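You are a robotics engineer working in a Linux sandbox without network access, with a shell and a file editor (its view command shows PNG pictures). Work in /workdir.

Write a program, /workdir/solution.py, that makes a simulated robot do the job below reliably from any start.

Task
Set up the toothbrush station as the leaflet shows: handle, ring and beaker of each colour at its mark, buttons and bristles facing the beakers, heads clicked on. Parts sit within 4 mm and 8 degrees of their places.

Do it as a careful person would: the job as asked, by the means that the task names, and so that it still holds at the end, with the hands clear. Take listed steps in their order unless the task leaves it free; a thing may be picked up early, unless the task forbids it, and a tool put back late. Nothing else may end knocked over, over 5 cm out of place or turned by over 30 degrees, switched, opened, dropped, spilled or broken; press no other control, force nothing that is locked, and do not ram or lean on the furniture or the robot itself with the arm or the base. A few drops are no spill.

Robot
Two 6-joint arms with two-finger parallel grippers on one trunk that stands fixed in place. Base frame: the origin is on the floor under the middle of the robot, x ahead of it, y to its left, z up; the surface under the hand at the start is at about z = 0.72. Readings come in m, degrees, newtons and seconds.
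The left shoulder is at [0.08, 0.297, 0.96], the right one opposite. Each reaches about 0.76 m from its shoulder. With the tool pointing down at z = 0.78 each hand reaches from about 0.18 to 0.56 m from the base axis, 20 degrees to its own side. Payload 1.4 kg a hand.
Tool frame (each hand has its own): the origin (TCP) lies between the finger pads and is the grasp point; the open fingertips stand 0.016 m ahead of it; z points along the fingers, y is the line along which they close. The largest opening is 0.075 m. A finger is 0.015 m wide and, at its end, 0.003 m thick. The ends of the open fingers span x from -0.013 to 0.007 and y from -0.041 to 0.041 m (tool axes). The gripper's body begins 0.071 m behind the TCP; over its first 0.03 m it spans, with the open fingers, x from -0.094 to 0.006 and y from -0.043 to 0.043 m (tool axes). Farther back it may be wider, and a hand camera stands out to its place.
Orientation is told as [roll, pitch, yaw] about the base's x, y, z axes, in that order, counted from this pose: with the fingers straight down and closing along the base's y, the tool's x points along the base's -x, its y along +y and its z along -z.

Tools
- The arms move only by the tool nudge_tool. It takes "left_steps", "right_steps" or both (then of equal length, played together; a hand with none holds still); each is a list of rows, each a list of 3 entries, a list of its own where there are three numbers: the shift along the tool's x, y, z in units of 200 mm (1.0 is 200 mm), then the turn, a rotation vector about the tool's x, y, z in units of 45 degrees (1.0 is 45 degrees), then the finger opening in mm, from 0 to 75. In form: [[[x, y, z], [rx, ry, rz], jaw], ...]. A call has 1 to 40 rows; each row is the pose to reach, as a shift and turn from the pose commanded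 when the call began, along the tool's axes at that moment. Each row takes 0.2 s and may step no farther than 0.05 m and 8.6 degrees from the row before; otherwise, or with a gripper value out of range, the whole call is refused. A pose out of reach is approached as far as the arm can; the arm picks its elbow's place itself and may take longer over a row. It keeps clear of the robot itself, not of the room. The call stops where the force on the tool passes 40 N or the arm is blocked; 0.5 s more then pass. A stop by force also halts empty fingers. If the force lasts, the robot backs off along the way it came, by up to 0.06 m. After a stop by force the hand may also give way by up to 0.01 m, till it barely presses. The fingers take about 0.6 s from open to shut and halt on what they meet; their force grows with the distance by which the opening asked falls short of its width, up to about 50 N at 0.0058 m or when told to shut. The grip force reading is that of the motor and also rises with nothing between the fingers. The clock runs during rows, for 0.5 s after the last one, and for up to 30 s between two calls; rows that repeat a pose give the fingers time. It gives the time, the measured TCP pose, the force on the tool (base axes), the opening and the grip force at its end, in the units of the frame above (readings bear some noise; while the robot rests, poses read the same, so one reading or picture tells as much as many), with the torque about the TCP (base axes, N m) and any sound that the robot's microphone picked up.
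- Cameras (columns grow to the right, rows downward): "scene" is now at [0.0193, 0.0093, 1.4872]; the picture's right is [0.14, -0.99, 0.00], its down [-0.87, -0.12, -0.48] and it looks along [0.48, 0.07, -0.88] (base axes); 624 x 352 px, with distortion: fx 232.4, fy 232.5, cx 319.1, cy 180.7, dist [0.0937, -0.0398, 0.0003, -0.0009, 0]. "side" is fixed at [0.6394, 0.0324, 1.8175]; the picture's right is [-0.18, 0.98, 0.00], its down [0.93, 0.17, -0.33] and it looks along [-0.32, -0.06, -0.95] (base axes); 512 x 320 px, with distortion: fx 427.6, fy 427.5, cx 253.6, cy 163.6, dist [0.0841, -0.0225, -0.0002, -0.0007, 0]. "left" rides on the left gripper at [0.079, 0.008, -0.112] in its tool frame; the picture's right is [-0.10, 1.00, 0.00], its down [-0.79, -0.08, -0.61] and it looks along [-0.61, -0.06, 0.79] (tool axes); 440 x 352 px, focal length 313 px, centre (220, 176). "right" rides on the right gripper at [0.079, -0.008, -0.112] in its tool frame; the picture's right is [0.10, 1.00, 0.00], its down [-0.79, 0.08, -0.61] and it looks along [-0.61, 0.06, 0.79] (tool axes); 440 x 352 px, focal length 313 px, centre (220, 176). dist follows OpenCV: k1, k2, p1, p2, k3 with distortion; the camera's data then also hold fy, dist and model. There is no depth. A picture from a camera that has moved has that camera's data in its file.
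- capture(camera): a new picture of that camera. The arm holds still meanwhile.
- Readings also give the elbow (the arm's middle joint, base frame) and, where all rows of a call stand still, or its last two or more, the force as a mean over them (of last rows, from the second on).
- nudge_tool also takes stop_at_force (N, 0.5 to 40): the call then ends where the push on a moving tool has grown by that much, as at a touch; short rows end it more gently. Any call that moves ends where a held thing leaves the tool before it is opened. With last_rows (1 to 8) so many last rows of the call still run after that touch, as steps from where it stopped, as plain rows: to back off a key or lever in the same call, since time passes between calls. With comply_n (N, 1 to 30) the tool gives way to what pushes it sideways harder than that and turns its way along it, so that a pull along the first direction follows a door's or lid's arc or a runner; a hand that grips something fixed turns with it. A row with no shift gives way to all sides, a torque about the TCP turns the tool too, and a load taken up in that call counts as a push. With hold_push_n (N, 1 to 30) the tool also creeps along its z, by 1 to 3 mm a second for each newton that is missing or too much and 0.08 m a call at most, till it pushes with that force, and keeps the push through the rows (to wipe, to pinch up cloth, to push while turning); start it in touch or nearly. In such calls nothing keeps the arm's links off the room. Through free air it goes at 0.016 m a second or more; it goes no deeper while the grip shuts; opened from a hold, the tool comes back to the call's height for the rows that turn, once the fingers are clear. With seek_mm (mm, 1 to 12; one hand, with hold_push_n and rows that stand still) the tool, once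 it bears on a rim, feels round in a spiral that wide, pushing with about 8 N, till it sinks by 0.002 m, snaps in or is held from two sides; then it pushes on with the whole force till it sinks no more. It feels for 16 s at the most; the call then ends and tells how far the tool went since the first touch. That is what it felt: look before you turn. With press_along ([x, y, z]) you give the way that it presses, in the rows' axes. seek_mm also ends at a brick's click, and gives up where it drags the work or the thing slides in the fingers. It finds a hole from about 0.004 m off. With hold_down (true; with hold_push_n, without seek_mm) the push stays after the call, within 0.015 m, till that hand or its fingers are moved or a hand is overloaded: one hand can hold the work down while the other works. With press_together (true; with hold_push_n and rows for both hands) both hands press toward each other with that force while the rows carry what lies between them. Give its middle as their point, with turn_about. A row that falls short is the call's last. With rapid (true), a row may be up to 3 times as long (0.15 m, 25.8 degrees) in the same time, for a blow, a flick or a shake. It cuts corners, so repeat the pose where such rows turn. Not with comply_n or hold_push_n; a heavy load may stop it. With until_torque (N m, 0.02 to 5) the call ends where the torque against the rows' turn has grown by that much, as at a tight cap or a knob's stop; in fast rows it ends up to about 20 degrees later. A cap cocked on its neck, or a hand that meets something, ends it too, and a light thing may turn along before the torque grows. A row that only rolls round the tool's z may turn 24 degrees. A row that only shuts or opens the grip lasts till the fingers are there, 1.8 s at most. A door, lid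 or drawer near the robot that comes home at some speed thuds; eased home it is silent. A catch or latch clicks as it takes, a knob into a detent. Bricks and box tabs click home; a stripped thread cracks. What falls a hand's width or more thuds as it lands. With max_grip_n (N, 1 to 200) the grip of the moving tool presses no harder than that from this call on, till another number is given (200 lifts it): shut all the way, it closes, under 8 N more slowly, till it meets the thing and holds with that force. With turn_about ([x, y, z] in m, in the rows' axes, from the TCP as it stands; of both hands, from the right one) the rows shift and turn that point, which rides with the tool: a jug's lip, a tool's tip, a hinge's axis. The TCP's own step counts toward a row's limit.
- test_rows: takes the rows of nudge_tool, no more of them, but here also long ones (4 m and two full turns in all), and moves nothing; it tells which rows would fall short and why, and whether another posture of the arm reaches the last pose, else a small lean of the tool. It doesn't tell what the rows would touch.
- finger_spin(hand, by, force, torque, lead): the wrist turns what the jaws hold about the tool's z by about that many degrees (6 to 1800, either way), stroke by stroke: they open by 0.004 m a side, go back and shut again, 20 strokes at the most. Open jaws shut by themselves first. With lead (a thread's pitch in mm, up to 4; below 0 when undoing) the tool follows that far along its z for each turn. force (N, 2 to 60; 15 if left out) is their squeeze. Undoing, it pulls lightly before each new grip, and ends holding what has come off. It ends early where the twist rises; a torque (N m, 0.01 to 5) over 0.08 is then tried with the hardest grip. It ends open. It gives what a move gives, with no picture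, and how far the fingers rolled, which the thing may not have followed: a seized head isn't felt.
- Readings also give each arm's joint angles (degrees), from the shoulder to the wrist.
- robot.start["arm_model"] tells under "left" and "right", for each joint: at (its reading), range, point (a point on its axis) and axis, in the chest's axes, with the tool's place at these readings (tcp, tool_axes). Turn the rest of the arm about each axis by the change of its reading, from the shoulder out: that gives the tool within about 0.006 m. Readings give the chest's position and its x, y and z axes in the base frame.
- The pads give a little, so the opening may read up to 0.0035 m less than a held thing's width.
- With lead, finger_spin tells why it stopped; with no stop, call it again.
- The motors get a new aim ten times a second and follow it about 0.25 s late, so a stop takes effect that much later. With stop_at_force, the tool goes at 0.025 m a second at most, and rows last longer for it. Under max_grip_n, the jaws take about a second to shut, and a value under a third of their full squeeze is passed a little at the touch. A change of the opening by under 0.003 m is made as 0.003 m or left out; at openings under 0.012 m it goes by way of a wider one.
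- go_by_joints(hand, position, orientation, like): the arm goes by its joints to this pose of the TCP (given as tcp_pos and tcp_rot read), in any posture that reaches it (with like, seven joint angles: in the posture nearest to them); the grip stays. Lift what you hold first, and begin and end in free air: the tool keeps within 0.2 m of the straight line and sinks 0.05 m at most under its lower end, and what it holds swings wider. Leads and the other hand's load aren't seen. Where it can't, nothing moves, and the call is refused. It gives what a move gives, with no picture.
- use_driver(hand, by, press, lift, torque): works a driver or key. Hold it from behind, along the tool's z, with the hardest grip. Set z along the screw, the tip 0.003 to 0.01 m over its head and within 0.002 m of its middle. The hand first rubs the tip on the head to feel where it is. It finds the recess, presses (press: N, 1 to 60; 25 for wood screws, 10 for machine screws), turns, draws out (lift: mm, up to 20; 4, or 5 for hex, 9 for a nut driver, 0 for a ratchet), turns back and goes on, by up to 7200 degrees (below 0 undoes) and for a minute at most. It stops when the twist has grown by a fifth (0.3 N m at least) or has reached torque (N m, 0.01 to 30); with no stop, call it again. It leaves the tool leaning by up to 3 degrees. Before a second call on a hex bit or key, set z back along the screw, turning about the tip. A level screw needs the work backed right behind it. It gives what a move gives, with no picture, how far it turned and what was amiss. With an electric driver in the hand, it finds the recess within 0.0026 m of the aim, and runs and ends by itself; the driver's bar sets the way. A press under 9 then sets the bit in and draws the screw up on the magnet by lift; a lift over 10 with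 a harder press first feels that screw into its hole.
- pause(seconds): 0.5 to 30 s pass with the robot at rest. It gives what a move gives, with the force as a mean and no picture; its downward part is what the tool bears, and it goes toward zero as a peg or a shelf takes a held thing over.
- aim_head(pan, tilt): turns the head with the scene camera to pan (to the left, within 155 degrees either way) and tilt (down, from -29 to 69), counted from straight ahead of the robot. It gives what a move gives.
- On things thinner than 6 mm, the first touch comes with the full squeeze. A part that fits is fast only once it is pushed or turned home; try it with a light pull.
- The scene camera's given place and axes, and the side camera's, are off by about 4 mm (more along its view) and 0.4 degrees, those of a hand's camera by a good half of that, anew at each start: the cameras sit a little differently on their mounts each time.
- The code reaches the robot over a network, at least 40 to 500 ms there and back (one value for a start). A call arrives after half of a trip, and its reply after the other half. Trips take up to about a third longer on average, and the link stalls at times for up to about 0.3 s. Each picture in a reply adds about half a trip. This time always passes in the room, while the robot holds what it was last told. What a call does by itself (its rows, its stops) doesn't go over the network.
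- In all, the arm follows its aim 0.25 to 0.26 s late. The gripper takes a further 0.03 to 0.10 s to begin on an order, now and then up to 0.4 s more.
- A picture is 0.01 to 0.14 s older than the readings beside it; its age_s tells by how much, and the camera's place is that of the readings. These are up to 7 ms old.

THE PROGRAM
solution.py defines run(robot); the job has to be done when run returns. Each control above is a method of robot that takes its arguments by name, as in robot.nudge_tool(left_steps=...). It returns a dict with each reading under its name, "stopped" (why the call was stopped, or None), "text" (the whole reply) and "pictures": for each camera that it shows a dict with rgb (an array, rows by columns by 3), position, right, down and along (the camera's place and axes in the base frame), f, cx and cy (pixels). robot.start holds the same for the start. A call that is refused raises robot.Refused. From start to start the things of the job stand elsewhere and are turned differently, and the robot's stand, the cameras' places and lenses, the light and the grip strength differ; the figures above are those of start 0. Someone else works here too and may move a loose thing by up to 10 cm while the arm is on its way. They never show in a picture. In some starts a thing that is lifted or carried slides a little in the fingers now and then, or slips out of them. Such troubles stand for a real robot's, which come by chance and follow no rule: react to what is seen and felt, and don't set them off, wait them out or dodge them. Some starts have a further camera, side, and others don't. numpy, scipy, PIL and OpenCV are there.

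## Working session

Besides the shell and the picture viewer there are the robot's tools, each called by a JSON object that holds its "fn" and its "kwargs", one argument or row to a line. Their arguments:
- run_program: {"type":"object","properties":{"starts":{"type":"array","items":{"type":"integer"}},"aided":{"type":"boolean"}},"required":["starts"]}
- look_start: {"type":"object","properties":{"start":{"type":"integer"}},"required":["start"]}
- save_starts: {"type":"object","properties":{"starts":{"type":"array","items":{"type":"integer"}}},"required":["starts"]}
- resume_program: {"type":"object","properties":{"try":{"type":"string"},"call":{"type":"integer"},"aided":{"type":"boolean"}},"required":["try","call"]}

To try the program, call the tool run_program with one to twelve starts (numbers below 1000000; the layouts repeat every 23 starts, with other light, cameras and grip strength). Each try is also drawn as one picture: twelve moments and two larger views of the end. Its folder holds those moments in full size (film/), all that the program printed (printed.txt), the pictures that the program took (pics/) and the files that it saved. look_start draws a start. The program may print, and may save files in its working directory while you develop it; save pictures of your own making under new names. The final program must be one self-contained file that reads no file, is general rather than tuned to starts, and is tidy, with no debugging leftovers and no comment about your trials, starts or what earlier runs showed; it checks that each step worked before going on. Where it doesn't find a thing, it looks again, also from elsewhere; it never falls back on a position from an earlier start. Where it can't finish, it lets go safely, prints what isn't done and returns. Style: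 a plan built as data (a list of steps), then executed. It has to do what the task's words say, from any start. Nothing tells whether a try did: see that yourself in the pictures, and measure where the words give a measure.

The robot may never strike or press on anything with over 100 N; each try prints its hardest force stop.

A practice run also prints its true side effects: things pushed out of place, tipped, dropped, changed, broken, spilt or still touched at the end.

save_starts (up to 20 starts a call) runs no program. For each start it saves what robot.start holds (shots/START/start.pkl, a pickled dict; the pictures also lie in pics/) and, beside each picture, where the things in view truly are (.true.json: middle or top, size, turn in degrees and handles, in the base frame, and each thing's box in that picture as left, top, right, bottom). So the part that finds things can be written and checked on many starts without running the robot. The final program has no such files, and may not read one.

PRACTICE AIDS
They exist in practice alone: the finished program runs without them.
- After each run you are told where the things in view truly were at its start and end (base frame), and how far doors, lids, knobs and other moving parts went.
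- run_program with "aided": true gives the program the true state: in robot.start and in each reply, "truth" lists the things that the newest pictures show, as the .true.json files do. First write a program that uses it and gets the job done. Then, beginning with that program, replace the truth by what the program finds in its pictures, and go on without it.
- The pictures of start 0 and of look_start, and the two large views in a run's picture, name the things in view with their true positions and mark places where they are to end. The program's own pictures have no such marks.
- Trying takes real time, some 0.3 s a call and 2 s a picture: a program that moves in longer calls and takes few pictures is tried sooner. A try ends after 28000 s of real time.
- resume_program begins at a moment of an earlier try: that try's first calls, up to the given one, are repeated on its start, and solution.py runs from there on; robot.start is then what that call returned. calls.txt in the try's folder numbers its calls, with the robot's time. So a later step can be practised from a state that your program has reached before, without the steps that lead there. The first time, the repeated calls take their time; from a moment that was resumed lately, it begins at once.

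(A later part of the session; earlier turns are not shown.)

{"fn": "run_program", "kwargs": {
  "starts": [530,531,532,533,534,535,536,537],
  "aided": true
}}

```text
start 530: the program ran to its end; ended at 784 s after 365 calls; force stops 0; side effects: none; picture: runs/049_start530/film.png
truly, at the start (base frame, m): toothbrush station base middle [0.38, -0.003, 0.737], turned -121.0 degrees; blue brush handle middle [0.466, 0.283, 0.796], turned -88.0 degrees; blue marker ring middle [0.246, 0.348, 0.729], turned -158.0 degrees; pink brush handle middle [0.462, 0.407, 0.796], turned -88.0 degrees; pink marker ring middle [0.276, 0.236, 0.729], turned 62.0 degrees; green brush handle middle [0.468, 0.221, 0.796], turned -88.0 degrees; green marker ring middle [0.306, 0.377, 0.729], turned 146.0 degrees; yellow brush handle middle [0.464, 0.345, 0.796], turned -88.0 degrees; yellow marker ring middle [0.326, 0.269, 0.729], turned 9.0 degrees; blue rinsing beaker middle [0.389, -0.372, 0.764], turned -86.0 degrees; pink rinsing beaker middle [0.287, -0.268, 0.764], turned -86.0 degrees; green rinsing beaker middle [0.382, -0.262, 0.764], turned -86.0 degrees; yellow rinsing beaker middle [0.295, -0.378, 0.764], turned -86.0 degrees; mint toothpaste dispenser middle [0.484, -0.385, 0.779], turned -86.0 degrees; sand timer middle [0.479, -0.311, 0.766], turned -86.0 degrees; orange toothpaste dispenser middle [0.474, -0.236, 0.779], turned -86.0 degrees
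truly, at the end (base frame, m): toothbrush station base middle [0.376, 0.006, 0.737], turned -90.0 degrees; blue brush handle middle [0.466, 0.283, 0.796], turned -88.0 degrees; blue marker ring middle [0.246, 0.348, 0.729], turned -158.0 degrees; pink brush handle middle [0.462, 0.407, 0.796], turned -88.0 degrees; pink marker ring middle [0.276, 0.236, 0.729], turned 62.0 degrees; green brush handle middle [0.468, 0.221, 0.796], turned -88.0 degrees; green marker ring middle [0.306, 0.377, 0.729], turned 146.0 degrees; yellow brush handle middle [0.464, 0.345, 0.796], turned -88.0 degrees; yellow marker ring middle [0.326, 0.269, 0.729], turned 9.0 degrees; blue rinsing beaker middle [0.348, 0.119, 0.772], turned -88.0 degrees; pink rinsing beaker middle [0.347, 0.043, 0.769], turned -126.0 degrees; green rinsing beaker middle [0.347, -0.031, 0.769], turned -126.0 degrees; yellow rinsing beaker middle [0.349, -0.105, 0.769], turned -117.0 degrees; mint toothpaste dispenser middle [0.484, -0.385, 0.779], turned -86.0 degrees; sand timer middle [0.479, -0.311, 0.766], turned -86.0 degrees; orange toothpaste dispenser middle [0.474, -0.236, 0.779], turned -86.0 degrees
Not done: set in the blue beaker (the blue beaker is not to be seen)
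real 698s cpu 67s

start 531: the program ran to its end; ended at 865 s after 446 calls; force stops 0; side effects: none; picture: runs/049_start531/film.png
truly, at the start (base frame, m): toothbrush station base middle [0.36, -0.054, 0.737], turned -42.0 degrees; blue brush handle middle [0.47, 0.234, 0.796], turned -90.0 degrees; blue marker ring middle [0.336, 0.33, 0.729], turned -155.0 degrees; pink brush handle middle [0.47, 0.358, 0.796], turned -90.0 degrees; pink marker ring middle [0.277, 0.197, 0.729], turned 61.0 degrees; green brush handle middle [0.47, 0.172, 0.796], turned -90.0 degrees; green marker ring middle [0.311, 0.377, 0.729], turned -143.0 degrees; yellow brush handle middle [0.47, 0.296, 0.796], turned -90.0 degrees; yellow marker ring middle [0.34, 0.268, 0.729], turned -12.0 degrees; blue rinsing beaker middle [0.385, -0.42, 0.764], turned -90.0 degrees; pink rinsing beaker middle [0.29, -0.31, 0.764], turned -90.0 degrees; green rinsing beaker middle [0.385, -0.31, 0.764], turned -90.0 degrees; yellow rinsing beaker middle [0.29, -0.42, 0.764], turned -90.0 degrees; mint toothpaste dispenser middle [0.478, -0.44, 0.779], turned -90.0 degrees; sand timer middle [0.478, -0.365, 0.766], turned -90.0 degrees; orange toothpaste dispenser middle [0.478, -0.29, 0.779], turned -90.0 degrees
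truly, at the end (base frame, m): toothbrush station base middle [0.381, -0.05, 0.737], turned -90.0 degrees; blue brush handle middle [0.47, 0.234, 0.796], turned -90.0 degrees; blue marker ring middle [0.336, 0.33, 0.729], turned -155.0 degrees; pink brush handle middle [0.47, 0.358, 0.796], turned -90.0 degrees; pink marker ring middle [0.277, 0.197, 0.729], turned 61.0 degrees; green brush handle middle [0.47, 0.172, 0.796], turned -90.0 degrees; green marker ring middle [0.311, 0.377, 0.729], turned -143.0 degrees; yellow brush handle middle [0.47, 0.296, 0.796], turned -90.0 degrees; yellow marker ring middle [0.34, 0.268, 0.729], turned -12.0 degrees; blue rinsing beaker middle [0.354, 0.062, 0.769], turned -89.0 degrees; pink rinsing beaker middle [0.284, 0.004, 0.753], turned -106.0 degrees; green rinsing beaker middle [0.201, -0.034, 0.745], turned 131.0 degrees; yellow rinsing beaker middle [0.352, -0.157, 0.772], turned -171.0 degrees; mint toothpaste dispenser middle [0.478, -0.44, 0.779], turned -90.0 degrees; sand timer middle [0.478, -0.365, 0.766], turned -90.0 degrees; orange toothpaste dispenser middle [0.478, -0.29, 0.779], turned -90.0 degrees
Not done: set in the pink beaker (the pink beaker is not to be seen)
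Not done: set in the green beaker (the green beaker is not to be seen)
real 804s cpu 61s

start 532: the program ran to its end; ended at 678 s after 330 calls; force stops 0; side effects: none; picture: runs/049_start532/film.png
truly, at the start (base frame, m): toothbrush station base middle [0.532, 0.045, 0.737], turned 61.0 degrees; blue brush handle middle [0.62, 0.334, 0.796], turned -90.0 degrees; blue marker ring middle [0.4, 0.42, 0.729], turned 125.0 degrees; pink brush handle middle [0.62, 0.458, 0.796], turned -90.0 degrees; pink marker ring middle [0.483, 0.262, 0.729], turned -115.0 degrees; green brush handle middle [0.62, 0.272, 0.796], turned -90.0 degrees; green marker ring middle [0.491, 0.45, 0.729], turned 93.0 degrees; yellow brush handle middle [0.62, 0.396, 0.796], turned -90.0 degrees; yellow marker ring middle [0.411, 0.328, 0.729], turned -18.0 degrees; blue rinsing beaker middle [0.526, -0.319, 0.764], turned -92.0 degrees; pink rinsing beaker middle [0.434, -0.206, 0.764], turned -92.0 degrees; green rinsing beaker middle [0.529, -0.209, 0.764], turned -92.0 degrees; yellow rinsing beaker middle [0.431, -0.316, 0.764], turned -92.0 degrees; mint toothpaste dispenser middle [0.619, -0.341, 0.779], turned -92.0 degrees; sand timer middle [0.621, -0.267, 0.766], turned -92.0 degrees; orange toothpaste dispenser middle [0.623, -0.192, 0.779], turned -92.0 degrees
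truly, at the end (base frame, m): toothbrush station base middle [0.452, 0.049, 0.737], turned -90.0 degrees; blue brush handle middle [0.62, 0.334, 0.796], turned -90.0 degrees; blue marker ring middle [0.4, 0.42, 0.729], turned 125.0 degrees; pink brush handle middle [0.62, 0.458, 0.796], turned -90.0 degrees; pink marker ring middle [0.483, 0.262, 0.729], turned -115.0 degrees; green brush handle middle [0.62, 0.272, 0.796], turned -90.0 degrees; green marker ring middle [0.491, 0.45, 0.729], turned 93.0 degrees; yellow brush handle middle [0.62, 0.396, 0.796], turned -90.0 degrees; yellow marker ring middle [0.411, 0.328, 0.729], turned -18.0 degrees; blue rinsing beaker middle [0.423, 0.158, 0.769], turned -102.0 degrees; pink rinsing beaker middle [0.427, 0.084, 0.772], turned 9.0 degrees; green rinsing beaker middle [0.423, 0.011, 0.769], turned -88.0 degrees; yellow rinsing beaker middle [0.424, -0.063, 0.769], turned -105.0 degrees; mint toothpaste dispenser middle [0.619, -0.341, 0.779], turned -92.0 degrees; sand timer middle [0.621, -0.267, 0.766], turned -92.0 degrees; orange toothpaste dispenser middle [0.623, -0.192, 0.779], turned -92.0 degrees
Not done: set in the pink beaker (the pink beaker is no longer where it was)
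real 652s cpu 64s

start 533: the program ran to its end; ended at 533 s after 211 calls; force stops 0; side effects: none; picture: runs/049_start533/film.png
truly, at the start (base frame, m): toothbrush station base middle [0.41, -0.101, 0.737], turned -139.0 degrees; blue brush handle middle [0.52, 0.184, 0.796], turned -90.0 degrees; blue marker ring middle [0.312, 0.245, 0.729], turned -132.0 degrees; pink brush handle middle [0.52, 0.308, 0.796], turned -90.0 degrees; pink marker ring middle [0.32, 0.125, 0.729], turned -172.0 degrees; green brush handle middle [0.52, 0.122, 0.796], turned -90.0 degrees; green marker ring middle [0.316, 0.309, 0.729], turned -55.0 degrees; yellow brush handle middle [0.52, 0.246, 0.796], turned -90.0 degrees; yellow marker ring middle [0.358, 0.158, 0.729], turned -54.0 degrees; blue rinsing beaker middle [0.435, -0.47, 0.764], turned -90.0 degrees; pink rinsing beaker middle [0.34, -0.36, 0.764], turned -90.0 degrees; green rinsing beaker middle [0.435, -0.36, 0.764], turned -90.0 degrees; yellow rinsing beaker middle [0.34, -0.47, 0.764], turned -90.0 degrees; mint toothpaste dispenser middle [0.528, -0.49, 0.779], turned -90.0 degrees; sand timer middle [0.528, -0.415, 0.766], turned -90.0 degrees; orange toothpaste dispenser middle [0.528, -0.34, 0.779], turned -90.0 degrees
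truly, at the end (base frame, m): toothbrush station base middle [0.368, -0.083, 0.737], turned -95.0 degrees; blue brush handle middle [0.52, 0.184, 0.796], turned -90.0 degrees; blue marker ring middle [0.312, 0.245, 0.729], turned -132.0 degrees; pink brush handle middle [0.52, 0.308, 0.796], turned -90.0 degrees; pink marker ring middle [0.32, 0.125, 0.729], turned -172.0 degrees; green brush handle middle [0.52, 0.122, 0.796], turned -90.0 degrees; green marker ring middle [0.316, 0.309, 0.729], turned -55.0 degrees; yellow brush handle middle [0.52, 0.246, 0.796], turned -90.0 degrees; yellow marker ring middle [0.358, 0.158, 0.729], turned -54.0 degrees; blue rinsing beaker middle [0.348, 0.029, 0.769], turned -75.0 degrees; pink rinsing beaker middle [0.344, -0.043, 0.769], turned -129.0 degrees; green rinsing beaker middle [0.337, -0.114, 0.772], turned -22.0 degrees; yellow rinsing beaker middle [0.33, -0.189, 0.772], turned -23.0 degrees; mint toothpaste dispenser middle [0.528, -0.49, 0.779], turned -90.0 degrees; sand timer middle [0.528, -0.415, 0.766], turned -90.0 degrees; orange toothpaste dispenser middle [0.528, -0.34, 0.779], turned -90.0 degrees
real 478s cpu 41s

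start 534: the program ran to its end; ended at 829 s after 386 calls; force stops 0; side effects: none; picture: runs/049_start534/film.png
truly, at the start (base frame, m): toothbrush station base middle [0.541, 0.043, 0.737], turned -86.0 degrees; blue brush handle middle [0.57, 0.334, 0.796], turned -90.0 degrees; blue marker ring middle [0.438, 0.372, 0.729], turned 5.0 degrees; pink brush handle middle [0.57, 0.458, 0.796], turned -90.0 degrees; pink marker ring middle [0.416, 0.263, 0.729], turned -54.0 degrees; green brush handle middle [0.57, 0.272, 0.796], turned -90.0 degrees; green marker ring middle [0.367, 0.466, 0.729], turned 47.0 degrees; yellow brush handle middle [0.57, 0.396, 0.796], turned -90.0 degrees; yellow marker ring middle [0.364, 0.315, 0.729], turned 95.0 degrees; blue rinsing beaker middle [0.483, -0.319, 0.764], turned -88.0 degrees; pink rinsing beaker middle [0.384, -0.213, 0.764], turned -88.0 degrees; green rinsing beaker middle [0.479, -0.209, 0.764], turned -88.0 degrees; yellow rinsing beaker middle [0.388, -0.323, 0.764], turned -88.0 degrees; mint toothpaste dispenser middle [0.577, -0.336, 0.779], turned -88.0 degrees; sand timer middle [0.574, -0.261, 0.766], turned -88.0 degrees; orange toothpaste dispenser middle [0.571, -0.186, 0.779], turned -88.0 degrees
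truly, at the end (base frame, m): toothbrush station base middle [0.457, 0.042, 0.737], turned -87.0 degrees; blue brush handle middle [0.57, 0.334, 0.796], turned -90.0 degrees; pink brush handle middle [0.57, 0.458, 0.796], turned -90.0 degrees; green brush handle middle [0.57, 0.272, 0.796], turned -90.0 degrees; green marker ring middle [0.367, 0.466, 0.729], turned 47.0 degrees; yellow brush handle middle [0.57, 0.396, 0.796], turned -90.0 degrees; blue rinsing beaker middle [0.425, 0.152, 0.769], turned -145.0 degrees; pink rinsing beaker middle [0.429, 0.079, 0.769], turned -126.0 degrees; green rinsing beaker middle [0.452, 0.023, 0.775], turned -66.0 degrees; yellow rinsing beaker middle [0.433, -0.068, 0.772], turned -128.0 degrees; mint toothpaste dispenser middle [0.577, -0.336, 0.779], turned -88.0 degrees; sand timer middle [0.574, -0.261, 0.766], turned -88.0 degrees; orange toothpaste dispenser middle [0.571, -0.186, 0.779], turned -88.0 degrees; brush head middle [0.473, 0.458, 0.76], turned -90.0 degrees; brush head middle [0.473, 0.396, 0.76], turned -90.0 degrees; brush head middle [0.473, 0.334, 0.76], turned -90.0 degrees
Not done: set in the green beaker (the green beaker is no longer where it was)
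Not done: set in the yellow beaker (the yellow beaker is no longer where it was)
real 811s cpu 71s

start 535: the program ran to its end; ended at 739 s after 326 calls; force stops 0; side effects: none; picture: runs/049_start535/film.png
truly, at the start (base frame, m): toothbrush station base middle [0.483, -0.061, 0.737], turned 75.0 degrees; blue brush handle middle [0.563, 0.237, 0.796], turned -92.0 degrees; blue marker ring middle [0.365, 0.325, 0.729], turned 59.0 degrees; pink brush handle middle [0.567, 0.361, 0.796], turned -92.0 degrees; pink marker ring middle [0.364, 0.195, 0.729], turned -15.0 degrees; green brush handle middle [0.561, 0.175, 0.796], turned -92.0 degrees; green marker ring middle [0.349, 0.393, 0.729], turned -70.0 degrees; yellow brush handle middle [0.565, 0.299, 0.796], turned -92.0 degrees; yellow marker ring middle [0.416, 0.251, 0.729], turned -138.0 degrees; blue rinsing beaker middle [0.474, -0.422, 0.764], turned -90.0 degrees; pink rinsing beaker middle [0.378, -0.313, 0.764], turned -90.0 degrees; green rinsing beaker middle [0.473, -0.312, 0.764], turned -90.0 degrees; yellow rinsing beaker middle [0.379, -0.423, 0.764], turned -90.0 degrees; mint toothpaste dispenser middle [0.567, -0.442, 0.779], turned -90.0 degrees; sand timer middle [0.566, -0.367, 0.766], turned -90.0 degrees; orange toothpaste dispenser middle [0.566, -0.292, 0.779], turned -90.0 degrees
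truly, at the end (base frame, m): toothbrush station base middle [0.409, -0.038, 0.737], turned -90.0 degrees; blue brush handle middle [0.563, 0.237, 0.796], turned -92.0 degrees; blue marker ring middle [0.365, 0.325, 0.729], turned 59.0 degrees; pink brush handle middle [0.567, 0.361, 0.796], turned -92.0 degrees; pink marker ring middle [0.364, 0.195, 0.729], turned -15.0 degrees; green brush handle middle [0.561, 0.175, 0.796], turned -92.0 degrees; green marker ring middle [0.349, 0.393, 0.729], turned -70.0 degrees; yellow brush handle middle [0.565, 0.299, 0.796], turned -92.0 degrees; yellow marker ring middle [0.416, 0.251, 0.729], turned -138.0 degrees; blue rinsing beaker middle [0.381, 0.074, 0.769], turned -133.0 degrees; pink rinsing beaker middle [0.379, -0.313, 0.764], turned -89.0 degrees; green rinsing beaker middle [0.476, -0.313, 0.764], turned -91.0 degrees; yellow rinsing beaker middle [0.383, -0.149, 0.772], turned -86.0 degrees; mint toothpaste dispenser middle [0.567, -0.442, 0.779], turned -90.0 degrees; sand timer middle [0.566, -0.367, 0.766], turned -90.0 degrees; orange toothpaste dispenser middle [0.566, -0.292, 0.779], turned -90.0 degrees
Not done: set in the pink beaker (the base is no longer where it was)
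Not done: set in the green beaker (the base is no longer where it was)
Not done: set in the yellow beaker (the yellow beaker is no longer where it was)
Not done: set in the blue beaker (the blue beaker is not to be seen)
real 691s cpu 52s

start 536: the program ran to its end; ended at 648 s after 278 calls; force stops 0; side effects: none; picture: runs/049_start536/film.png
truly, at the start (base frame, m): toothbrush station base middle [0.522, 0.01, 0.737], turned 94.0 degrees; blue brush handle middle [0.57, 0.284, 0.796], turned -90.0 degrees; blue marker ring middle [0.435, 0.332, 0.729], turned 178.0 degrees; pink brush handle middle [0.57, 0.408, 0.796], turned -90.0 degrees; pink marker ring middle [0.36, 0.242, 0.729], turned 95.0 degrees; green brush handle middle [0.57, 0.222, 0.796], turned -90.0 degrees; green marker ring middle [0.355, 0.396, 0.729], turned 22.0 degrees; yellow brush handle middle [0.57, 0.346, 0.796], turned -90.0 degrees; yellow marker ring middle [0.347, 0.305, 0.729], turned 166.0 degrees; blue rinsing beaker middle [0.475, -0.368, 0.764], turned -90.0 degrees; pink rinsing beaker middle [0.38, -0.258, 0.764], turned -90.0 degrees; green rinsing beaker middle [0.475, -0.258, 0.764], turned -90.0 degrees; yellow rinsing beaker middle [0.38, -0.368, 0.764], turned -90.0 degrees; mint toothpaste dispenser middle [0.568, -0.388, 0.779], turned -90.0 degrees; sand timer middle [0.568, -0.313, 0.766], turned -90.0 degrees; orange toothpaste dispenser middle [0.567, -0.238, 0.779], turned -90.0 degrees
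truly, at the end (base frame, m): toothbrush station base middle [0.451, 0.001, 0.737], turned -89.0 degrees; blue brush handle middle [0.57, 0.284, 0.796], turned -90.0 degrees; blue marker ring middle [0.435, 0.332, 0.729], turned 178.0 degrees; pink brush handle middle [0.57, 0.408, 0.796], turned -90.0 degrees; pink marker ring middle [0.36, 0.242, 0.729], turned 95.0 degrees; green brush handle middle [0.57, 0.222, 0.796], turned -90.0 degrees; green marker ring middle [0.355, 0.396, 0.729], turned 22.0 degrees; yellow brush handle middle [0.57, 0.346, 0.796], turned -90.0 degrees; yellow marker ring middle [0.347, 0.305, 0.729], turned 166.0 degrees; blue rinsing beaker middle [0.42, 0.112, 0.769], turned -130.0 degrees; pink rinsing beaker middle [0.423, 0.037, 0.769], turned -159.0 degrees; green rinsing beaker middle [0.423, -0.038, 0.769], turned -84.0 degrees; yellow rinsing beaker middle [0.423, -0.11, 0.769], turned -70.0 degrees; mint toothpaste dispenser middle [0.568, -0.388, 0.779], turned -90.0 degrees; sand timer middle [0.568, -0.313, 0.766], turned -90.0 degrees; orange toothpaste dispenser middle [0.567, -0.238, 0.779], turned -90.0 degrees
real 611s cpu 48s

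start 537: the program ran to its end; ended at 607 s after 260 calls; force stops 0; side effects: none; picture: runs/049_start537/film.png
truly, at the start (base frame, m): toothbrush station base middle [0.514, 0.111, 0.737], turned -91.0 degrees; blue brush handle middle [0.62, 0.384, 0.796], turned -90.0 degrees; blue marker ring middle [0.486, 0.467, 0.729], turned 70.0 degrees; pink brush handle middle [0.62, 0.508, 0.796], turned -90.0 degrees; pink marker ring middle [0.44, 0.322, 0.729], turned -90.0 degrees; green brush handle middle [0.62, 0.322, 0.796], turned -90.0 degrees; green marker ring middle [0.484, 0.503, 0.729], turned -11.0 degrees; yellow brush handle middle [0.62, 0.446, 0.796], turned -90.0 degrees; yellow marker ring middle [0.424, 0.362, 0.729], turned 102.0 degrees; blue rinsing beaker middle [0.533, -0.27, 0.764], turned -87.0 degrees; pink rinsing beaker middle [0.433, -0.164, 0.764], turned -87.0 degrees; green rinsing beaker middle [0.528, -0.16, 0.764], turned -87.0 degrees; yellow rinsing beaker middle [0.438, -0.274, 0.764], turned -87.0 degrees; mint toothpaste dispenser middle [0.627, -0.286, 0.779], turned -87.0 degrees; sand timer middle [0.623, -0.211, 0.766], turned -87.0 degrees; orange toothpaste dispenser middle [0.62, -0.136, 0.779], turned -87.0 degrees
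truly, at the end (base frame, m): toothbrush station base middle [0.455, 0.12, 0.737], turned -89.0 degrees; blue brush handle middle [0.62, 0.384, 0.796], turned -90.0 degrees; blue marker ring middle [0.486, 0.467, 0.729], turned 70.0 degrees; pink brush handle middle [0.62, 0.508, 0.796], turned -90.0 degrees; pink marker ring middle [0.44, 0.322, 0.729], turned -90.0 degrees; green brush handle middle [0.62, 0.322, 0.796], turned -90.0 degrees; green marker ring middle [0.484, 0.503, 0.729], turned -11.0 degrees; yellow brush handle middle [0.62, 0.446, 0.796], turned -90.0 degrees; yellow marker ring middle [0.424, 0.362, 0.729], turned 102.0 degrees; blue rinsing beaker middle [0.426, 0.231, 0.769], turned -84.0 degrees; pink rinsing beaker middle [0.426, 0.155, 0.769], turned -47.0 degrees; green rinsing beaker middle [0.427, 0.081, 0.769], turned -39.0 degrees; yellow rinsing beaker middle [0.431, 0.007, 0.769], turned -57.0 degrees; mint toothpaste dispenser middle [0.627, -0.286, 0.779], turned -87.0 degrees; sand timer middle [0.623, -0.211, 0.766], turned -87.0 degrees; orange toothpaste dispenser middle [0.62, -0.136, 0.779], turned -87.0 degrees
real 560s cpu 38s
```

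```bash
cd /workdir; for d in runs/049*; do echo "### $d"; grep -E "^==|^!|induced|stir|TRUE|left |not home|gone|found .*beaker|push" $d/say.txt | sed -n '/== set in/,$p' | cut -c1-110 | tr '\n' '|' | sed 's/|==/\n==/g; s/   */ /g; s/set in the //g' | cut -c1-520; echo; done
```

```text
### runs/049_start530
== blue beaker 0 102s| induced [ 2.5 -2.6 0. ]| stirred [-1.6 5.4 5.6]| push 2 [-4.6 4.1 5.1] [ 0.6 1. -0.8] [-0.4 -1.1 2.7]| push 4 [-4.7 3.2 4.5] [ 0.7 0.9 -0.7] [-1.4 -2.1 4.2]| push 7 [-4.3 2.7 3.7] [ 0.6 1. -0.6] [-0.3 -1.2 6.7]| not home| left [-3.1 2.7 4.6] rot [ 3.2 5.3 -0.8]| TRUE False [-2. 0. 3.]|! blue beaker the blue beaker does not sit in its place #78
== blue beaker 1 184s|! blue beaker the blue beaker is no longer where it was #83
== blue beaker 2 196s|! blue beaker the blue beaker is not to be seen #109
== pink beaker 0 241s|! pink beaker the base is no longer where it was #122
== pink beaker 1 269s| induced [-1.8 3.5 0. ]| no stir| push 2 [-0. 1.4 0.3] [ 0.2 0.2 -39.8] [1.5 2.5 1.6]| left [ 0.1 1.8 -0.5] rot [ 1.8 0.6 -40. ]| TRUE True [-0. -1. 0.]
== green beaker 0 350s| induced [-3.1 2.8 0. ]| stirred [-1.2 5.2 1.7]| push 2 [-1.6 1.4 -0.2] [ 0.1 0.5 -39.9] [0.6 0.1 0.2]| left [-0.2 0.1 -0.3] rot [ -0.2 1.8 -39.8]| TRUE True [ 1. -1. 0.]
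== yellow beaker 0 428s| induced [ 3.3 -1.6 0. ]| no stir| push 2 [-5.4 8.6 5.8] [ 1.4 1.1 -9.5] [-0.1 0.2 4.4]| push 4 [-5.2 8.6 5.3] [ 1.4 1.1 -9.5] [-0.6 0. 6.6]| push 7 [-4.9 8.1 4.8] [ 1.3 0.9 -9.6] [ 0.2 -0.5 7.2]| not home| left [-3. 4.1 6. ] rot [ 7.5 7.8 -9.3]| TRUE False [-0. 0. 4.]|! yellow beaker the yellow beaker does not sit in its place #222
== yellow beaker 1 501s| stirred [1. 2.6 0.5]| push 2 [-1.1 1.8 0.2] [ 0.3 0.5 -30.1] [-0.5 -0.4 2.1]| left [-1.5 1.9 0.3] rot [ 0.1 0.8 -29.9]| TRUE True [-0. 1. 0.]
== blue beaker 3 587s|! blue beaker the blue beaker is not to be seen #286
== blue beaker 4 640s|! blue beaker the blue beaker is not to be seen #312
== blue beaker 5 685s|! blue beaker the blue beaker is not to be seen #338
== blue beaker 6 733s|! blue beaker the blue beaker is not to be seen #364
== clear the hands 0 778s|

### runs/049_start531
== blue beaker 0 94s| induced [ 4.3 -0. 0. ]| stirred [1.8 4.3 1.9]| push 2 [-1.7 1.7 1.7] [0.3 0.3 9.8] [0.1 0.5 3. ]| left [-1.9 2.8 5.6] rot [5.8 3.6 9.9]| TRUE False [0. 0. 4.]|! blue beaker the blue beaker does not sit in its place #72
== blue beaker 1 162s| stirred [2.1 1.7 1. ]| push 2 [ 1.1 -1. 0. ] [-0.2 -0.2 0.1] [-0.4 0.5 2.5]| left [-0.4 1.2 0.3] rot [0. 2.4 0. ]| TRUE True [-1. 1. 0.]
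== pink beaker 0 236s| induced [-2.1 -4.5 0. ]| no stir| push 2 [-5.9 6. 4.8] [ 1.1 1.2 -20. ] [ 0.2 -1. 3.6]| push 4 [-5.3 5.5 4.5] [ 0.8 1. -19.8] [0. 0.2 4.6]| push 7 [-5.2 4.1 3.3] [ 0.7 1. -19.7] [-0.2 -0.1 7.6]| not home| left [-2.7 3.6 4.8] rot [ 2.7 4.6 -19.6]| TRUE False [1. 2. 3.]|! pink beaker the pink beaker does not sit in its place #143
== pink beaker 1 310s| gone pink beaker [353. -9. 735.3]| found pink beaker [356.3 -0.6 720. ] -90 err [ 1.3 13.4 -9. ]|! pink beaker the pink beaker is no longer where it was #150
== pink beaker 2 326s| found pink beaker [353.6 -4.3 720.7] -90 err [-1.4 9.7 -8.3]| gone pink beaker [353.6 -4.3 720.7]| found pink beaker [353.8 -4. 720.7] -90 err [-1.2 10. -8.3]|! pink beaker the pink beaker is no longer where it was #166
== green beaker 0 348s| induced [-4.2 -2.2 0. ]| stirred [-2.9 9.8 5.9]| push 2 [-3.6 7.2 4.8] [ 1. 0.9 -39.8] [-0.9 0.4 2.8]| push 4 [-3.6 6.1 4.3] [ 1.1 0.9 -39.7] [0.5 0.5 4.5]| push 7 [-3.1 4.8 3.5] [ 0.8 0.7 -39.5] [-0.3 1.5 7.4]| not home| left [-1.4 2.5 4.8] rot [ 1.3 3. -39.7]| TRUE False [1. 4. 3.]|! green beaker the green beaker does not sit in its place #199
== green beaker 1 426s| gone green beaker [351.5 -84.4 735.4]| found green beaker [357.6 -75. 720.2] -90 err [ 0.6 13. -6.8]|! green beaker the green beaker is no longer where it was #207
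== green beaker 2 447s|! green beaker the green beaker is not to be seen #233
== yellow beaker 0 489s| induced [ 3.9 -1.1 0. ]| no stir| push 2 [-0. 4.2 6.4] [ 0.9 0.5 -70.1] [-1.4 -0.9 6.4]| push 4 [-0.6 3.7 5.8] [ 0.7 0.6 -70.4] [-2.3 -1.1 7.6]| push 7 [-1.2 3.2 4.9] [ 0.6 0.7 -70.4] [-3. -0.6 11.4]| not home| left [0.8 3.5 7.1] rot [ 0.8 0.4 -70.5]| TRUE True [-4. -1. 3.]
== pink beaker 3 563s|! pink beaker the pink beaker is not to be seen #293
== pink beaker 4 607s|! pink beaker the pink beaker is not to be seen #319
== green beaker 3 651s|! green beaker the green beaker is not to be seen #343
== green beaker 4 695s|! green beaker the green beaker is not to be seen #367
== pink beaker 5 739s|! pink beaker the pink beaker is not to be seen #393
== pink beaker 6 779s|! pink beaker the pink beaker is not to be seen #419
== green beaker 5 819s|! green beaker the green beaker is not to be seen #445
== clear the hands 0 862s|

### runs/049_start532
== blue beaker 0 98s| induced [-2.4 2.8 0. ]| stirred [0.1 4.6 4.1]| push 2 [-2.1 1. 0.6] [-0.1 0.6 -9.9] [1.8 2.3 1.4]| left [-0.1 -0.9 0.9] rot [-0.3 1.8 -9.7]| TRUE True [ 2. -1. 0.]
== pink beaker 0 170s|! pink beaker the pink beaker is no longer where it was #77
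== pink beaker 1 179s| found pink beaker [ 447.4 -245.1 726.8] -90 err [4.4 0.9 1.8]| induced [-2.6 -4.1 0. ]| no stir| push 2 [-3.4 3.6 5.4] [ 1.4 -0.3 110.3] [-0.2 0.2 2.4]| push 4 [-2.7 3.1 4.6] [ 1.3 -0.4 110.5] [-0.5 -0.4 4.6]| push 7 [-2.1 3. 3.7] [ 0.9 -0.7 110.5] [ 0. -1. 6.6]| not home| left [-2.6 2.1 6.1] rot [ 0.9 -0.1 110.2]| TRUE False [-1. 4. 3.]|! pink beaker the pink beaker does not sit in its place #118
== pink beaker 2 266s|! pink beaker the pink beaker is not to be seen #145
== green beaker 0 308s| induced [-4.3 1.4 0. ]| stirred [-2.2 2.9 1. ]| push 2 [-2.4 1.7 0.4] [0.3 0.7 0.2] [1. 1.1 3.1]| left [-1.6 -0.8 -0.3] rot [0.3 0.4 0.1]| TRUE True [ 1. -1. 0.]
== yellow beaker 0 377s| induced [-3.6 -1.5 0. ]| no stir| push 2 [-3.4 6. 4.8] [ 1.2 0.4 20.1] [-0.3 -1. 3.1]| push 4 [-3.3 5.4 4.3] [ 1.2 0.1 20.3] [-0.2 -1.2 3.7]| push 7 [-2.7 5.1 3.8] [ 1. 0.1 20.1] [-0.9 0. 6.7]| not home| left [0.2 4.9 5.1] rot [ 9.3 -0.5 20.1]| TRUE False [1. 0. 3.]|! yellow beaker the yellow beaker does not sit in its place #209
== yellow beaker 1 447s| stirred [1. 2.8 2.6]| push 2 [-0.7 1.4 2.2] [ 0.3 0.2 -9.4] [-0.8 -0.4 3.1]| push 4 [-0.6 1.1 1.7] [ 0.3 0.2 -9.5] [-0.3 -0.9 4.5]| left [0.1 1.4 0.5] rot [ 2.7 0.9 -9.5]| TRUE True [1. 0. 0.]
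== pink beaker 3 526s| found pink beaker [444.1 102.2 721.3] -90 err [16.1 15.2 -6.7]|! pink beaker the pink beaker is no longer where it was #269
== pink beaker 4 564s| found pink beaker [441.7 115.9 721.3] -90 err [13.7 30.9 -6.7]| gone pink beaker [441.6 115.9 721.3]| found pink beaker [446.1 106.7 720.8] -90 err [18.1 21.7 -7.2]|! pink beaker the pink beaker is no longer where it was #315
== pink beaker 5 638s| found pink beaker [444.7 88.1 720.4] -90 err [17.7 3.1 -8.6]| gone pink beaker [444.7 88.2 720.4]| found pink beaker [448.4 89.7 720.6] -90 err [21.4 4.7 -8.4]|! pink beaker the pink beaker is no longer where it was #323
== pink beaker 6 656s| found pink beaker [441.1 89.5 720.4] -90 err [13.1 5.5 -8.6]| gone pink beaker [441.2 89.5 720.4]| found pink beaker [434.4 107.6 719.6] -90 err [ 6.4 23.6 -9.4]|! pink beaker the pink beaker is no longer where it was #329
== clear the hands 0 672s|

### runs/049_start533
== blue beaker 0 98s| induced [-3.9 0.9 0. ]| stirred [-2.7 3.1 2.4]| push 2 [-3.1 0.4 -0.1] [-0. 0.4 19.9] [ 0.1 -0.2 1. ]| left [-0.6 -1.3 0.3] rot [-0.1 1.3 19.9]| TRUE True [ 1.2 -1.7 0. ]
== pink beaker 0 185s| induced [-3.7 -2.5 0. ]| no stir| push 2 [-5.6 5.4 5.9] [ 1.2 1. -0.5] [ 0.4 -0.6 2.6]| push 4 [-4.7 5.7 5. ] [ 1.3 0.8 -0.3] [-1.2 -0.1 5.7]| push 7 [-4.6 4.8 4.5] [ 1.2 0.6 -0.2] [-0.2 -0.1 8. ]| not home| left [-3.3 3.6 5.5] rot [ 5.7 2.9 -0.4]| TRUE False [0.2 1.7 3. ]|! pink beaker the pink beaker does not sit in its place #106
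== pink beaker 1 263s| stirred [0.6 2.8 0.9]| push 2 [-1.5 1.2 0.3] [ 0.2 0.3 -29.8] [-0.4 0. 2.1]| left [-2.1 0.9 0.9] rot [ 1.5 -0.5 -29.7]| TRUE True [-0.8 0.6 0. ]
== green beaker 0 356s| induced [4.5 2.7 0. ]| stirred [-4.4 7.2 5.5]| push 2 [-7.5 6.4 5.1] [ 1.9 0.6 70.5] [-0.1 -1.3 4.2]| push 4 [-7.5 6. 4.9] [ 1.8 0.7 70.3] [1.9 0.1 5.1]| push 7 [-6.6 5.5 4.4] [ 1.6 0.7 70.3] [-0.3 0.5 6.9]| not home| left [-5.7 2.7 2.5] rot [ 5.4 3.6 70.4]| TRUE True [-3.4 -0.2 3. ]
== yellow beaker 0 449s| induced [3. 4.1 0. ]| no stir| push 2 [-6.7 4.9 4.7] [ 1.7 1.1 69.7] [ 0.1 -0.8 6. ]| push 4 [-6.5 4.8 4.4] [ 1.6 1. 69.9] [-0.1 -0.9 6.2]| push 7 [-6.6 4.5 3.9] [ 1.6 1.2 70. ] [ 0.4 -1.2 8.4]| not home| left [-3.8 2.8 2.5] rot [ 5.7 1.1 70. ]| TRUE True [-2.1 -0.6 3. ]
== clear the hands 0 523s|

### runs/049_start534
== blue beaker 0 94s| induced [-2.7 -3.9 0. ]| stirred [0.3 5.6 6.1]| push 2 [-1.7 3.4 4.7] [ 0.6 0.6 -20.7] [0.8 0.7 2.8]| push 4 [-1.7 3. 3.7] [ 0.5 0.5 -20.7] [0.3 0. 4.8]| push 7 [-1.1 2.8 2.4] [ 0.6 0.5 -20.5] [-0.4 0.8 7. ]| left [-2.1 4.7 4.6] rot [ 3.9 5.2 -20.7]| TRUE False [0.5 2.7 3. ]|! blue beaker the blue beaker does not sit in its place #75
== blue beaker 1 176s| stirred [ 2.3 1.8 -0.1]| push 2 [ 0.8 0.9 -0.6] [ 0.1 -0. -59.6] [-0.4 -0.1 2. ]| left [0.4 1.3 0.5] rot [ 0.4 -0.3 -59.8]| TRUE True [-0.5 1.8 -0. ]
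== pink beaker 0 263s| induced [-5. -0.9 0. ]| no stir| push 2 [-3.8 3.6 4.8] [ 0.8 0.7 -19.8] [ 0.8 -0.1 2.8]| push 4 [-2.9 3.2 4.4] [ 0.6 0.5 -19.7] [-0.5 -1. 5.5]| push 7 [-2.7 2.2 3.1] [ 0.7 0.4 -19.5] [-1.3 -1.2 6.5]| not home| left [-1.9 3.2 4.3] rot [ 2.9 4.1 -19.8]| TRUE False [0.5 0.9 3. ]|! pink beaker the pink beaker does not sit in its place #146
== pink beaker 1 342s| stirred [1.4 2.3 0.9]| push 2 [-0.9 0.5 -1.1] [ 0. 0.2 -39.9] [0.6 0.9 1.7]| left [-1.4 0.5 0.3] rot [ -0.4 0.7 -39.9]| TRUE True [-1.4 2. -0. ]
== green beaker 0 416s| induced [-2.7 -4.7 0. ]| stirred [-1.4 7.3 5.5]| push 2 [-2.9 5.7 4.6] [ 1.3 0.1 39.9] [-1.5 -1.4 2.1]| push 4 [-2.8 5.3 4.2] [ 1.2 0. 39.8] [1.6 1.4 4.4]| push 7 [-1.9 4.5 2.9] [ 1.1 -0. 39.8] [0.2 0.3 7.5]| not home| left [-2.3 3.5 5. ] rot [ 0.8 0.2 39.6]| TRUE False [0.9 6. 3. ]|! green beaker the green beaker does not sit in its place #218
== green beaker 1 504s| found green beaker [436.8 12.7 719.9] -90 err [-0.2 9.7 -7.1]| gone green beaker [436.8 12.7 719.9]| found green beaker [439.6 17.4 719.7] -90 err [ 2.6 14.4 -7.3]|! green beaker the green beaker is no longer where it was #225
== green beaker 2 520s| found green beaker [449.5 21. 720.8] -90 err [10.5 15. -6.2]| gone green beaker [449.4 21.1 720.8]|! green beaker the green beaker is no longer where it was #260
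== yellow beaker 0 584s| induced [ 4.9 -0.2 0. ]| no stir| push 2 [-2.1 2.5 4.8] [ 0.5 0.6 -30.1] [-1.5 -0.2 3.6]| push 4 [-2.4 2. 4.1] [ 0.4 0.7 -30.1] [-1.1 -0.9 4.8]| push 7 [-2.9 1.1 3.2] [ 0. 0.8 -30.1] [ 0.2 -0.5 9.4]| not home| left [-0.7 2.3 5.3] rot [ 0.3 0.4 -30.3]| TRUE False [-2.4 -0.7 3. ]|! yellow beaker the yellow beaker does not sit in its place #294
== yellow beaker 1 662s| found yellow beaker [440.5 -57.6 720.5] -90 err [ 6.5 10.4 -7.5]|! yellow beaker the yellow beaker is no longer where it was #303
== yellow beaker 2 681s| found yellow beaker [439.5 -58.5 721.2] -90 err [ 5.5 9.5 -6.8]| gone yellow beaker [440. -58.8 721.2]| found yellow beaker [439.1 -72.1 720.2] -90 err [ 5.1 -4.1 -7.8]|! yellow beaker the yellow beaker is no longer where it was #321
== green beaker 3 709s| found green beaker [456.4 21. 721.7] -90 err [ 4.4 8. -14.3]|! green beaker the green beaker is no longer where it was #327
== green beaker 4 720s| found green beaker [461.3 21.4 720.8] -90 err [ 9.3 8.4 -15.2]| gone green beaker [461.3 21.4 720.8]| found green beaker [456.9 29.2 720.1] -90 err [ 4.9 16.2 -15.9]|! green beaker the green beaker is no longer where it was #333
== yellow beaker 3 734s| found yellow beaker [441.5 -63.1 720.3] -90 err [ 7.5 4.9 -7.7]| gone yellow beaker [441.5 -63. 720.3]| found yellow beaker [438.6 -62. 720.7] -90 err [ 4.6 6. -7.3]|! yellow beaker the yellow beaker is no longer where it was #339
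== yellow beaker 4 746s| found yellow beaker [437.1 -64.5 720.5] -90 err [ 3.1 3.5 -7.5]| gone yellow beaker [437.1 -64.5 720.5]| found yellow beaker [437.5 -57. 720.1] -90 err [ 3.5 11. -7.9]|! yellow beaker the yellow beaker is no longer where it was #349
== green beaker 5 760s| found green beaker [460.4 25.2 721.3] -90 err [ 7.4 10.2 -14.7]| gone green beaker [460.4 25.2 721.3]| found green beaker [459.9 32.1 722.1] -90 err [ 6.9 17.1 -13.9]|! green beaker the green beaker is no longer where it was #355
== green beaker 6 772s| found green beaker [458.7 25.2 720.8] -90 err [ 6.7 5.2 -15.2]| gone green beaker [458.7 25.2 720.8]| found green beaker [455.3 37.3 720.8] -90 err [ 3.3 17.3 -15.2]|! green beaker the green beaker is no longer where it was #361
== yellow beaker 5 787s| found yellow beaker [443.9 -62.1 720.2] -90 err [10.9 5.9 -7.8]| gone yellow beaker [443.8 -62.1 720.2]| found yellow beaker [444.8 -56.7 720.6] -90 err [11.8 11.3 -7.4]|! yellow beaker the yellow beaker is no longer where it was #385
== clear the hands 0 824s|

### runs/049_start535
== blue beaker 0 132s| induced [ 3.9 -3.2 0. ]| stirred [-1.6 6.5 5.7]| push 2 [-3.3 3.9 5.6] [ 0.8 0.7 -20.7] [-0.7 0. 3.5]| push 4 [-3.2 4.1 5. ] [ 0.8 0.9 -20.7] [1.1 0.9 5.3]| push 7 [-2.7 3.9 4.4] [ 0.5 0.9 -20.8] [0. 0.1 7.3]| not home| left [0.1 1. 4.9] rot [ -0. 4.9 -20.6]| TRUE False [-1. -1. 3.]|! blue beaker the blue beaker does not sit in its place #87
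== blue beaker 1 218s|! blue beaker the blue beaker is no longer where it was #92
== blue beaker 2 232s|! blue beaker the blue beaker is not to be seen #118
== pink beaker 0 271s|! pink beaker the base is no longer where it was #131
== pink beaker 1 297s|! pink beaker the base is no longer where it was #143
== pink beaker 2 326s|! pink beaker the base is no longer where it was #154
== pink beaker 3 350s|! pink beaker the base is no longer where it was #165
== pink beaker 4 375s|! pink beaker the base is no longer where it was #176
== pink beaker 5 400s|! pink beaker the base is no longer where it was #187
== pink beaker 6 426s|! pink beaker the base is no longer where it was #198
== green beaker 0 470s|! green beaker the base is no longer where it was #231
== green beaker 1 528s|! green beaker the base is no longer where it was #243
== yellow beaker 0 578s| induced [-2.6 -3.1 0. ]| no stir| push 2 [-2.5 7.7 4.8] [ 1.4 0.5 -0.1] [-0.1 -0.5 2.5]| push 4 [-3. 7.5 4.6] [1.5 0.4 0.1] [0. 0. 5.7]| push 7 [-3. 7. 4.3] [1.1 0.5 0.1] [-0.5 -0.3 7.3]| not home| left [-1.4 6. 4.1] rot [ 4.8 4.4 -0.1]| TRUE False [0. 2. 3.]|! yellow beaker the yellow beaker does not sit in its place #294
== yellow beaker 1 676s| gone yellow beaker [ 387.7 -141.4 734.5]| found yellow beaker [ 388.3 -130.2 719.8] -90 err [ 5.3 18.8 -9.2]|! yellow beaker the yellow beaker is no longer where it was #299
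== blue beaker 3 689s|! blue beaker the blue beaker is not to be seen #325
== clear the hands 0 736s|

### runs/049_start536
== blue beaker 0 150s|! blue beaker the blue beaker is no longer where it was #62
== blue beaker 1 156s| found blue beaker [ 495.7 -384.1 726.2] -90 err [-6.3 -4.1 1.2]| induced [1.5 4.5 0. ]| stirred [2.1 4.9 0.9]| push 2 [ 0.1 2.2 -0. ] [ 0.4 0.2 -39.8] [1.8 2. 1. ]| left [1.2 0.6 0.8] rot [ 1.4 -1.2 -40. ]| TRUE True [-0.5 -1.1 0. ]
== pink beaker 0 250s| induced [ 3.9 -2.5 0. ]| no stir| push 2 [-3.1 3.9 5. ] [ 0.6 0.8 -19.6] [-1.3 -2.2 1.9]| push 4 [-2.8 3. 4.2] [ 0.3 0.7 -19.4] [-0.8 -0.2 5. ]| push 7 [-2.8 2.4 3.3] [ 0.2 0.5 -19.6] [-0.4 0.5 7.3]| not home| left [-3.8 3.4 5.1] rot [ 4.5 8.1 -19.7]| TRUE False [ 0.5 -1.4 4. ]|! pink beaker the pink beaker does not sit in its place #138
== pink beaker 1 327s| stirred [1.8 1.8 0.7]| push 2 [0.9 0. 0.1] [ 0.1 0. -69.6] [ 0. -0.3 2.5]| left [-0.7 0.9 0.6] rot [ -1. -0.1 -69.8]| TRUE True [0.5 0.6 0. ]
== green beaker 0 408s| induced [5.1 1.8 0. ]| stirred [-0.9 8.7 4.9]| push 2 [-3.2 7.4 4.9] [ 1.5 0.3 39.7] [0.5 0.3 3.3]| push 4 [-3.1 6.4 4.3] [ 1.4 0.3 39.7] [0.5 0.4 4.2]| push 7 [-1.9 4.8 3.3] [ 1. 0.7 39.5] [-1.2 0.1 7.4]| not home| left [-2.9 4.1 4.4] rot [ 6.8 2.5 39.5]| TRUE False [ 1.5 -1.7 3. ]|! green beaker the green beaker does not sit in its place #209
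== green beaker 1 486s| stirred [ 1.7 1.8 -0.4]| push 2 [ 0.3 0.5 -0.8] [ 0.3 -0. 9.4] [0.9 1. 2.2]| left [ 0.6 1.7 -0.2] rot [1.4 0.5 9.4]| TRUE True [ 1.5 -0.7 0. ]
== yellow beaker 0 568s| induced [3. 2.6 0. ]| no stir| push 2 [ 0.3 1.1 -1.1] [ 0.4 -0.1 20.4] [ 0.6 -1.8 2.5]| left [ 0.2 1.7 -0.2] rot [-0.1 -0.4 20.3]| TRUE True [-0.5 -1.9 0. ]
== clear the hands 0 640s|

### runs/049_start537
== blue beaker 0 105s| induced [ 3.9 -2.7 0. ]| stirred [1.3 5.8 6. ]| push 2 [-3.1 2.7 4.2] [ 0.7 0.8 19.7] [-1.6 -2.3 1.3]| push 4 [-2.8 2.5 3.1] [ 0.5 0.7 19.7] [0.3 0.9 4.2]| push 7 [-0.9 1.9 1.5] [ 0.4 0.4 19.6] [-1.1 -2.3 6. ]| left [-2.6 2.5 4.6] rot [ 4.3 5. 19.7]| TRUE False [ 1.5 -0.1 4. ]|! blue beaker the blue beaker does not sit in its place #80
== blue beaker 1 194s| stirred [1.9 2.7 2.6]| push 2 [ 0.8 -0. -0.5] [ 0.2 -0.2 -0.3] [-0.7 0.3 2.1]| left [-0.9 0.4 0.7] rot [-0.1 2.6 -0.2]| TRUE True [-0.5 0.9 0. ]
== pink beaker 0 272s| induced [-2.9 4.1 0. ]| no stir| push 2 [-1.9 2.2 -0.2] [ 0.4 0.2 40.6] [-1.1 -0.7 0.9]| left [-0.3 -0.1 -0.5] rot [ 0.3 2.5 40.8]| TRUE True [ 1.5 -0.4 0. ]
== green beaker 0 348s| induced [0.6 4.1 0. ]| stirred [1.8 4.1 1.4]| push 2 [0.4 2.7 0.8] [ 0.7 0. 49.8] [-1.3 -1.1 2.2]| left [ 1.2 1.9 -0.7] rot [-0.1 0.9 49.7]| TRUE True [ 1.5 -0.7 0. ]
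== yellow beaker 0 428s| induced [ 3.5 -3.8 0. ]| no stir| push 2 [-3.5 4. 4.5] [ 1.2 0.5 50. ] [ 0.4 -0.7 2.1]| push 4 [-3.4 3.3 3.9] [ 1. 0.5 50. ] [ 0.2 -0.5 4.2]| push 7 [-2.6 2.6 2.8] [ 0.7 0.5 49.9] [-1.2 -0.5 6.2]| not home| left [-2.4 4.6 7. ] rot [11.5 3.2 49.8]| TRUE False [0.5 1. 4. ]|! yellow beaker the yellow beaker does not sit in its place #218
== yellow beaker 1 508s| stirred [1.4 3.1 1. ]| push 2 [-0.2 1.6 -0.1] [ 0.4 0.4 30.5] [-1.3 -1.3 2.3]| left [-0.7 1.2 0.6] rot [ 0.2 -0.6 30.6]| TRUE True [1.6 2. 0. ]
== clear the hands 0 598s|
```

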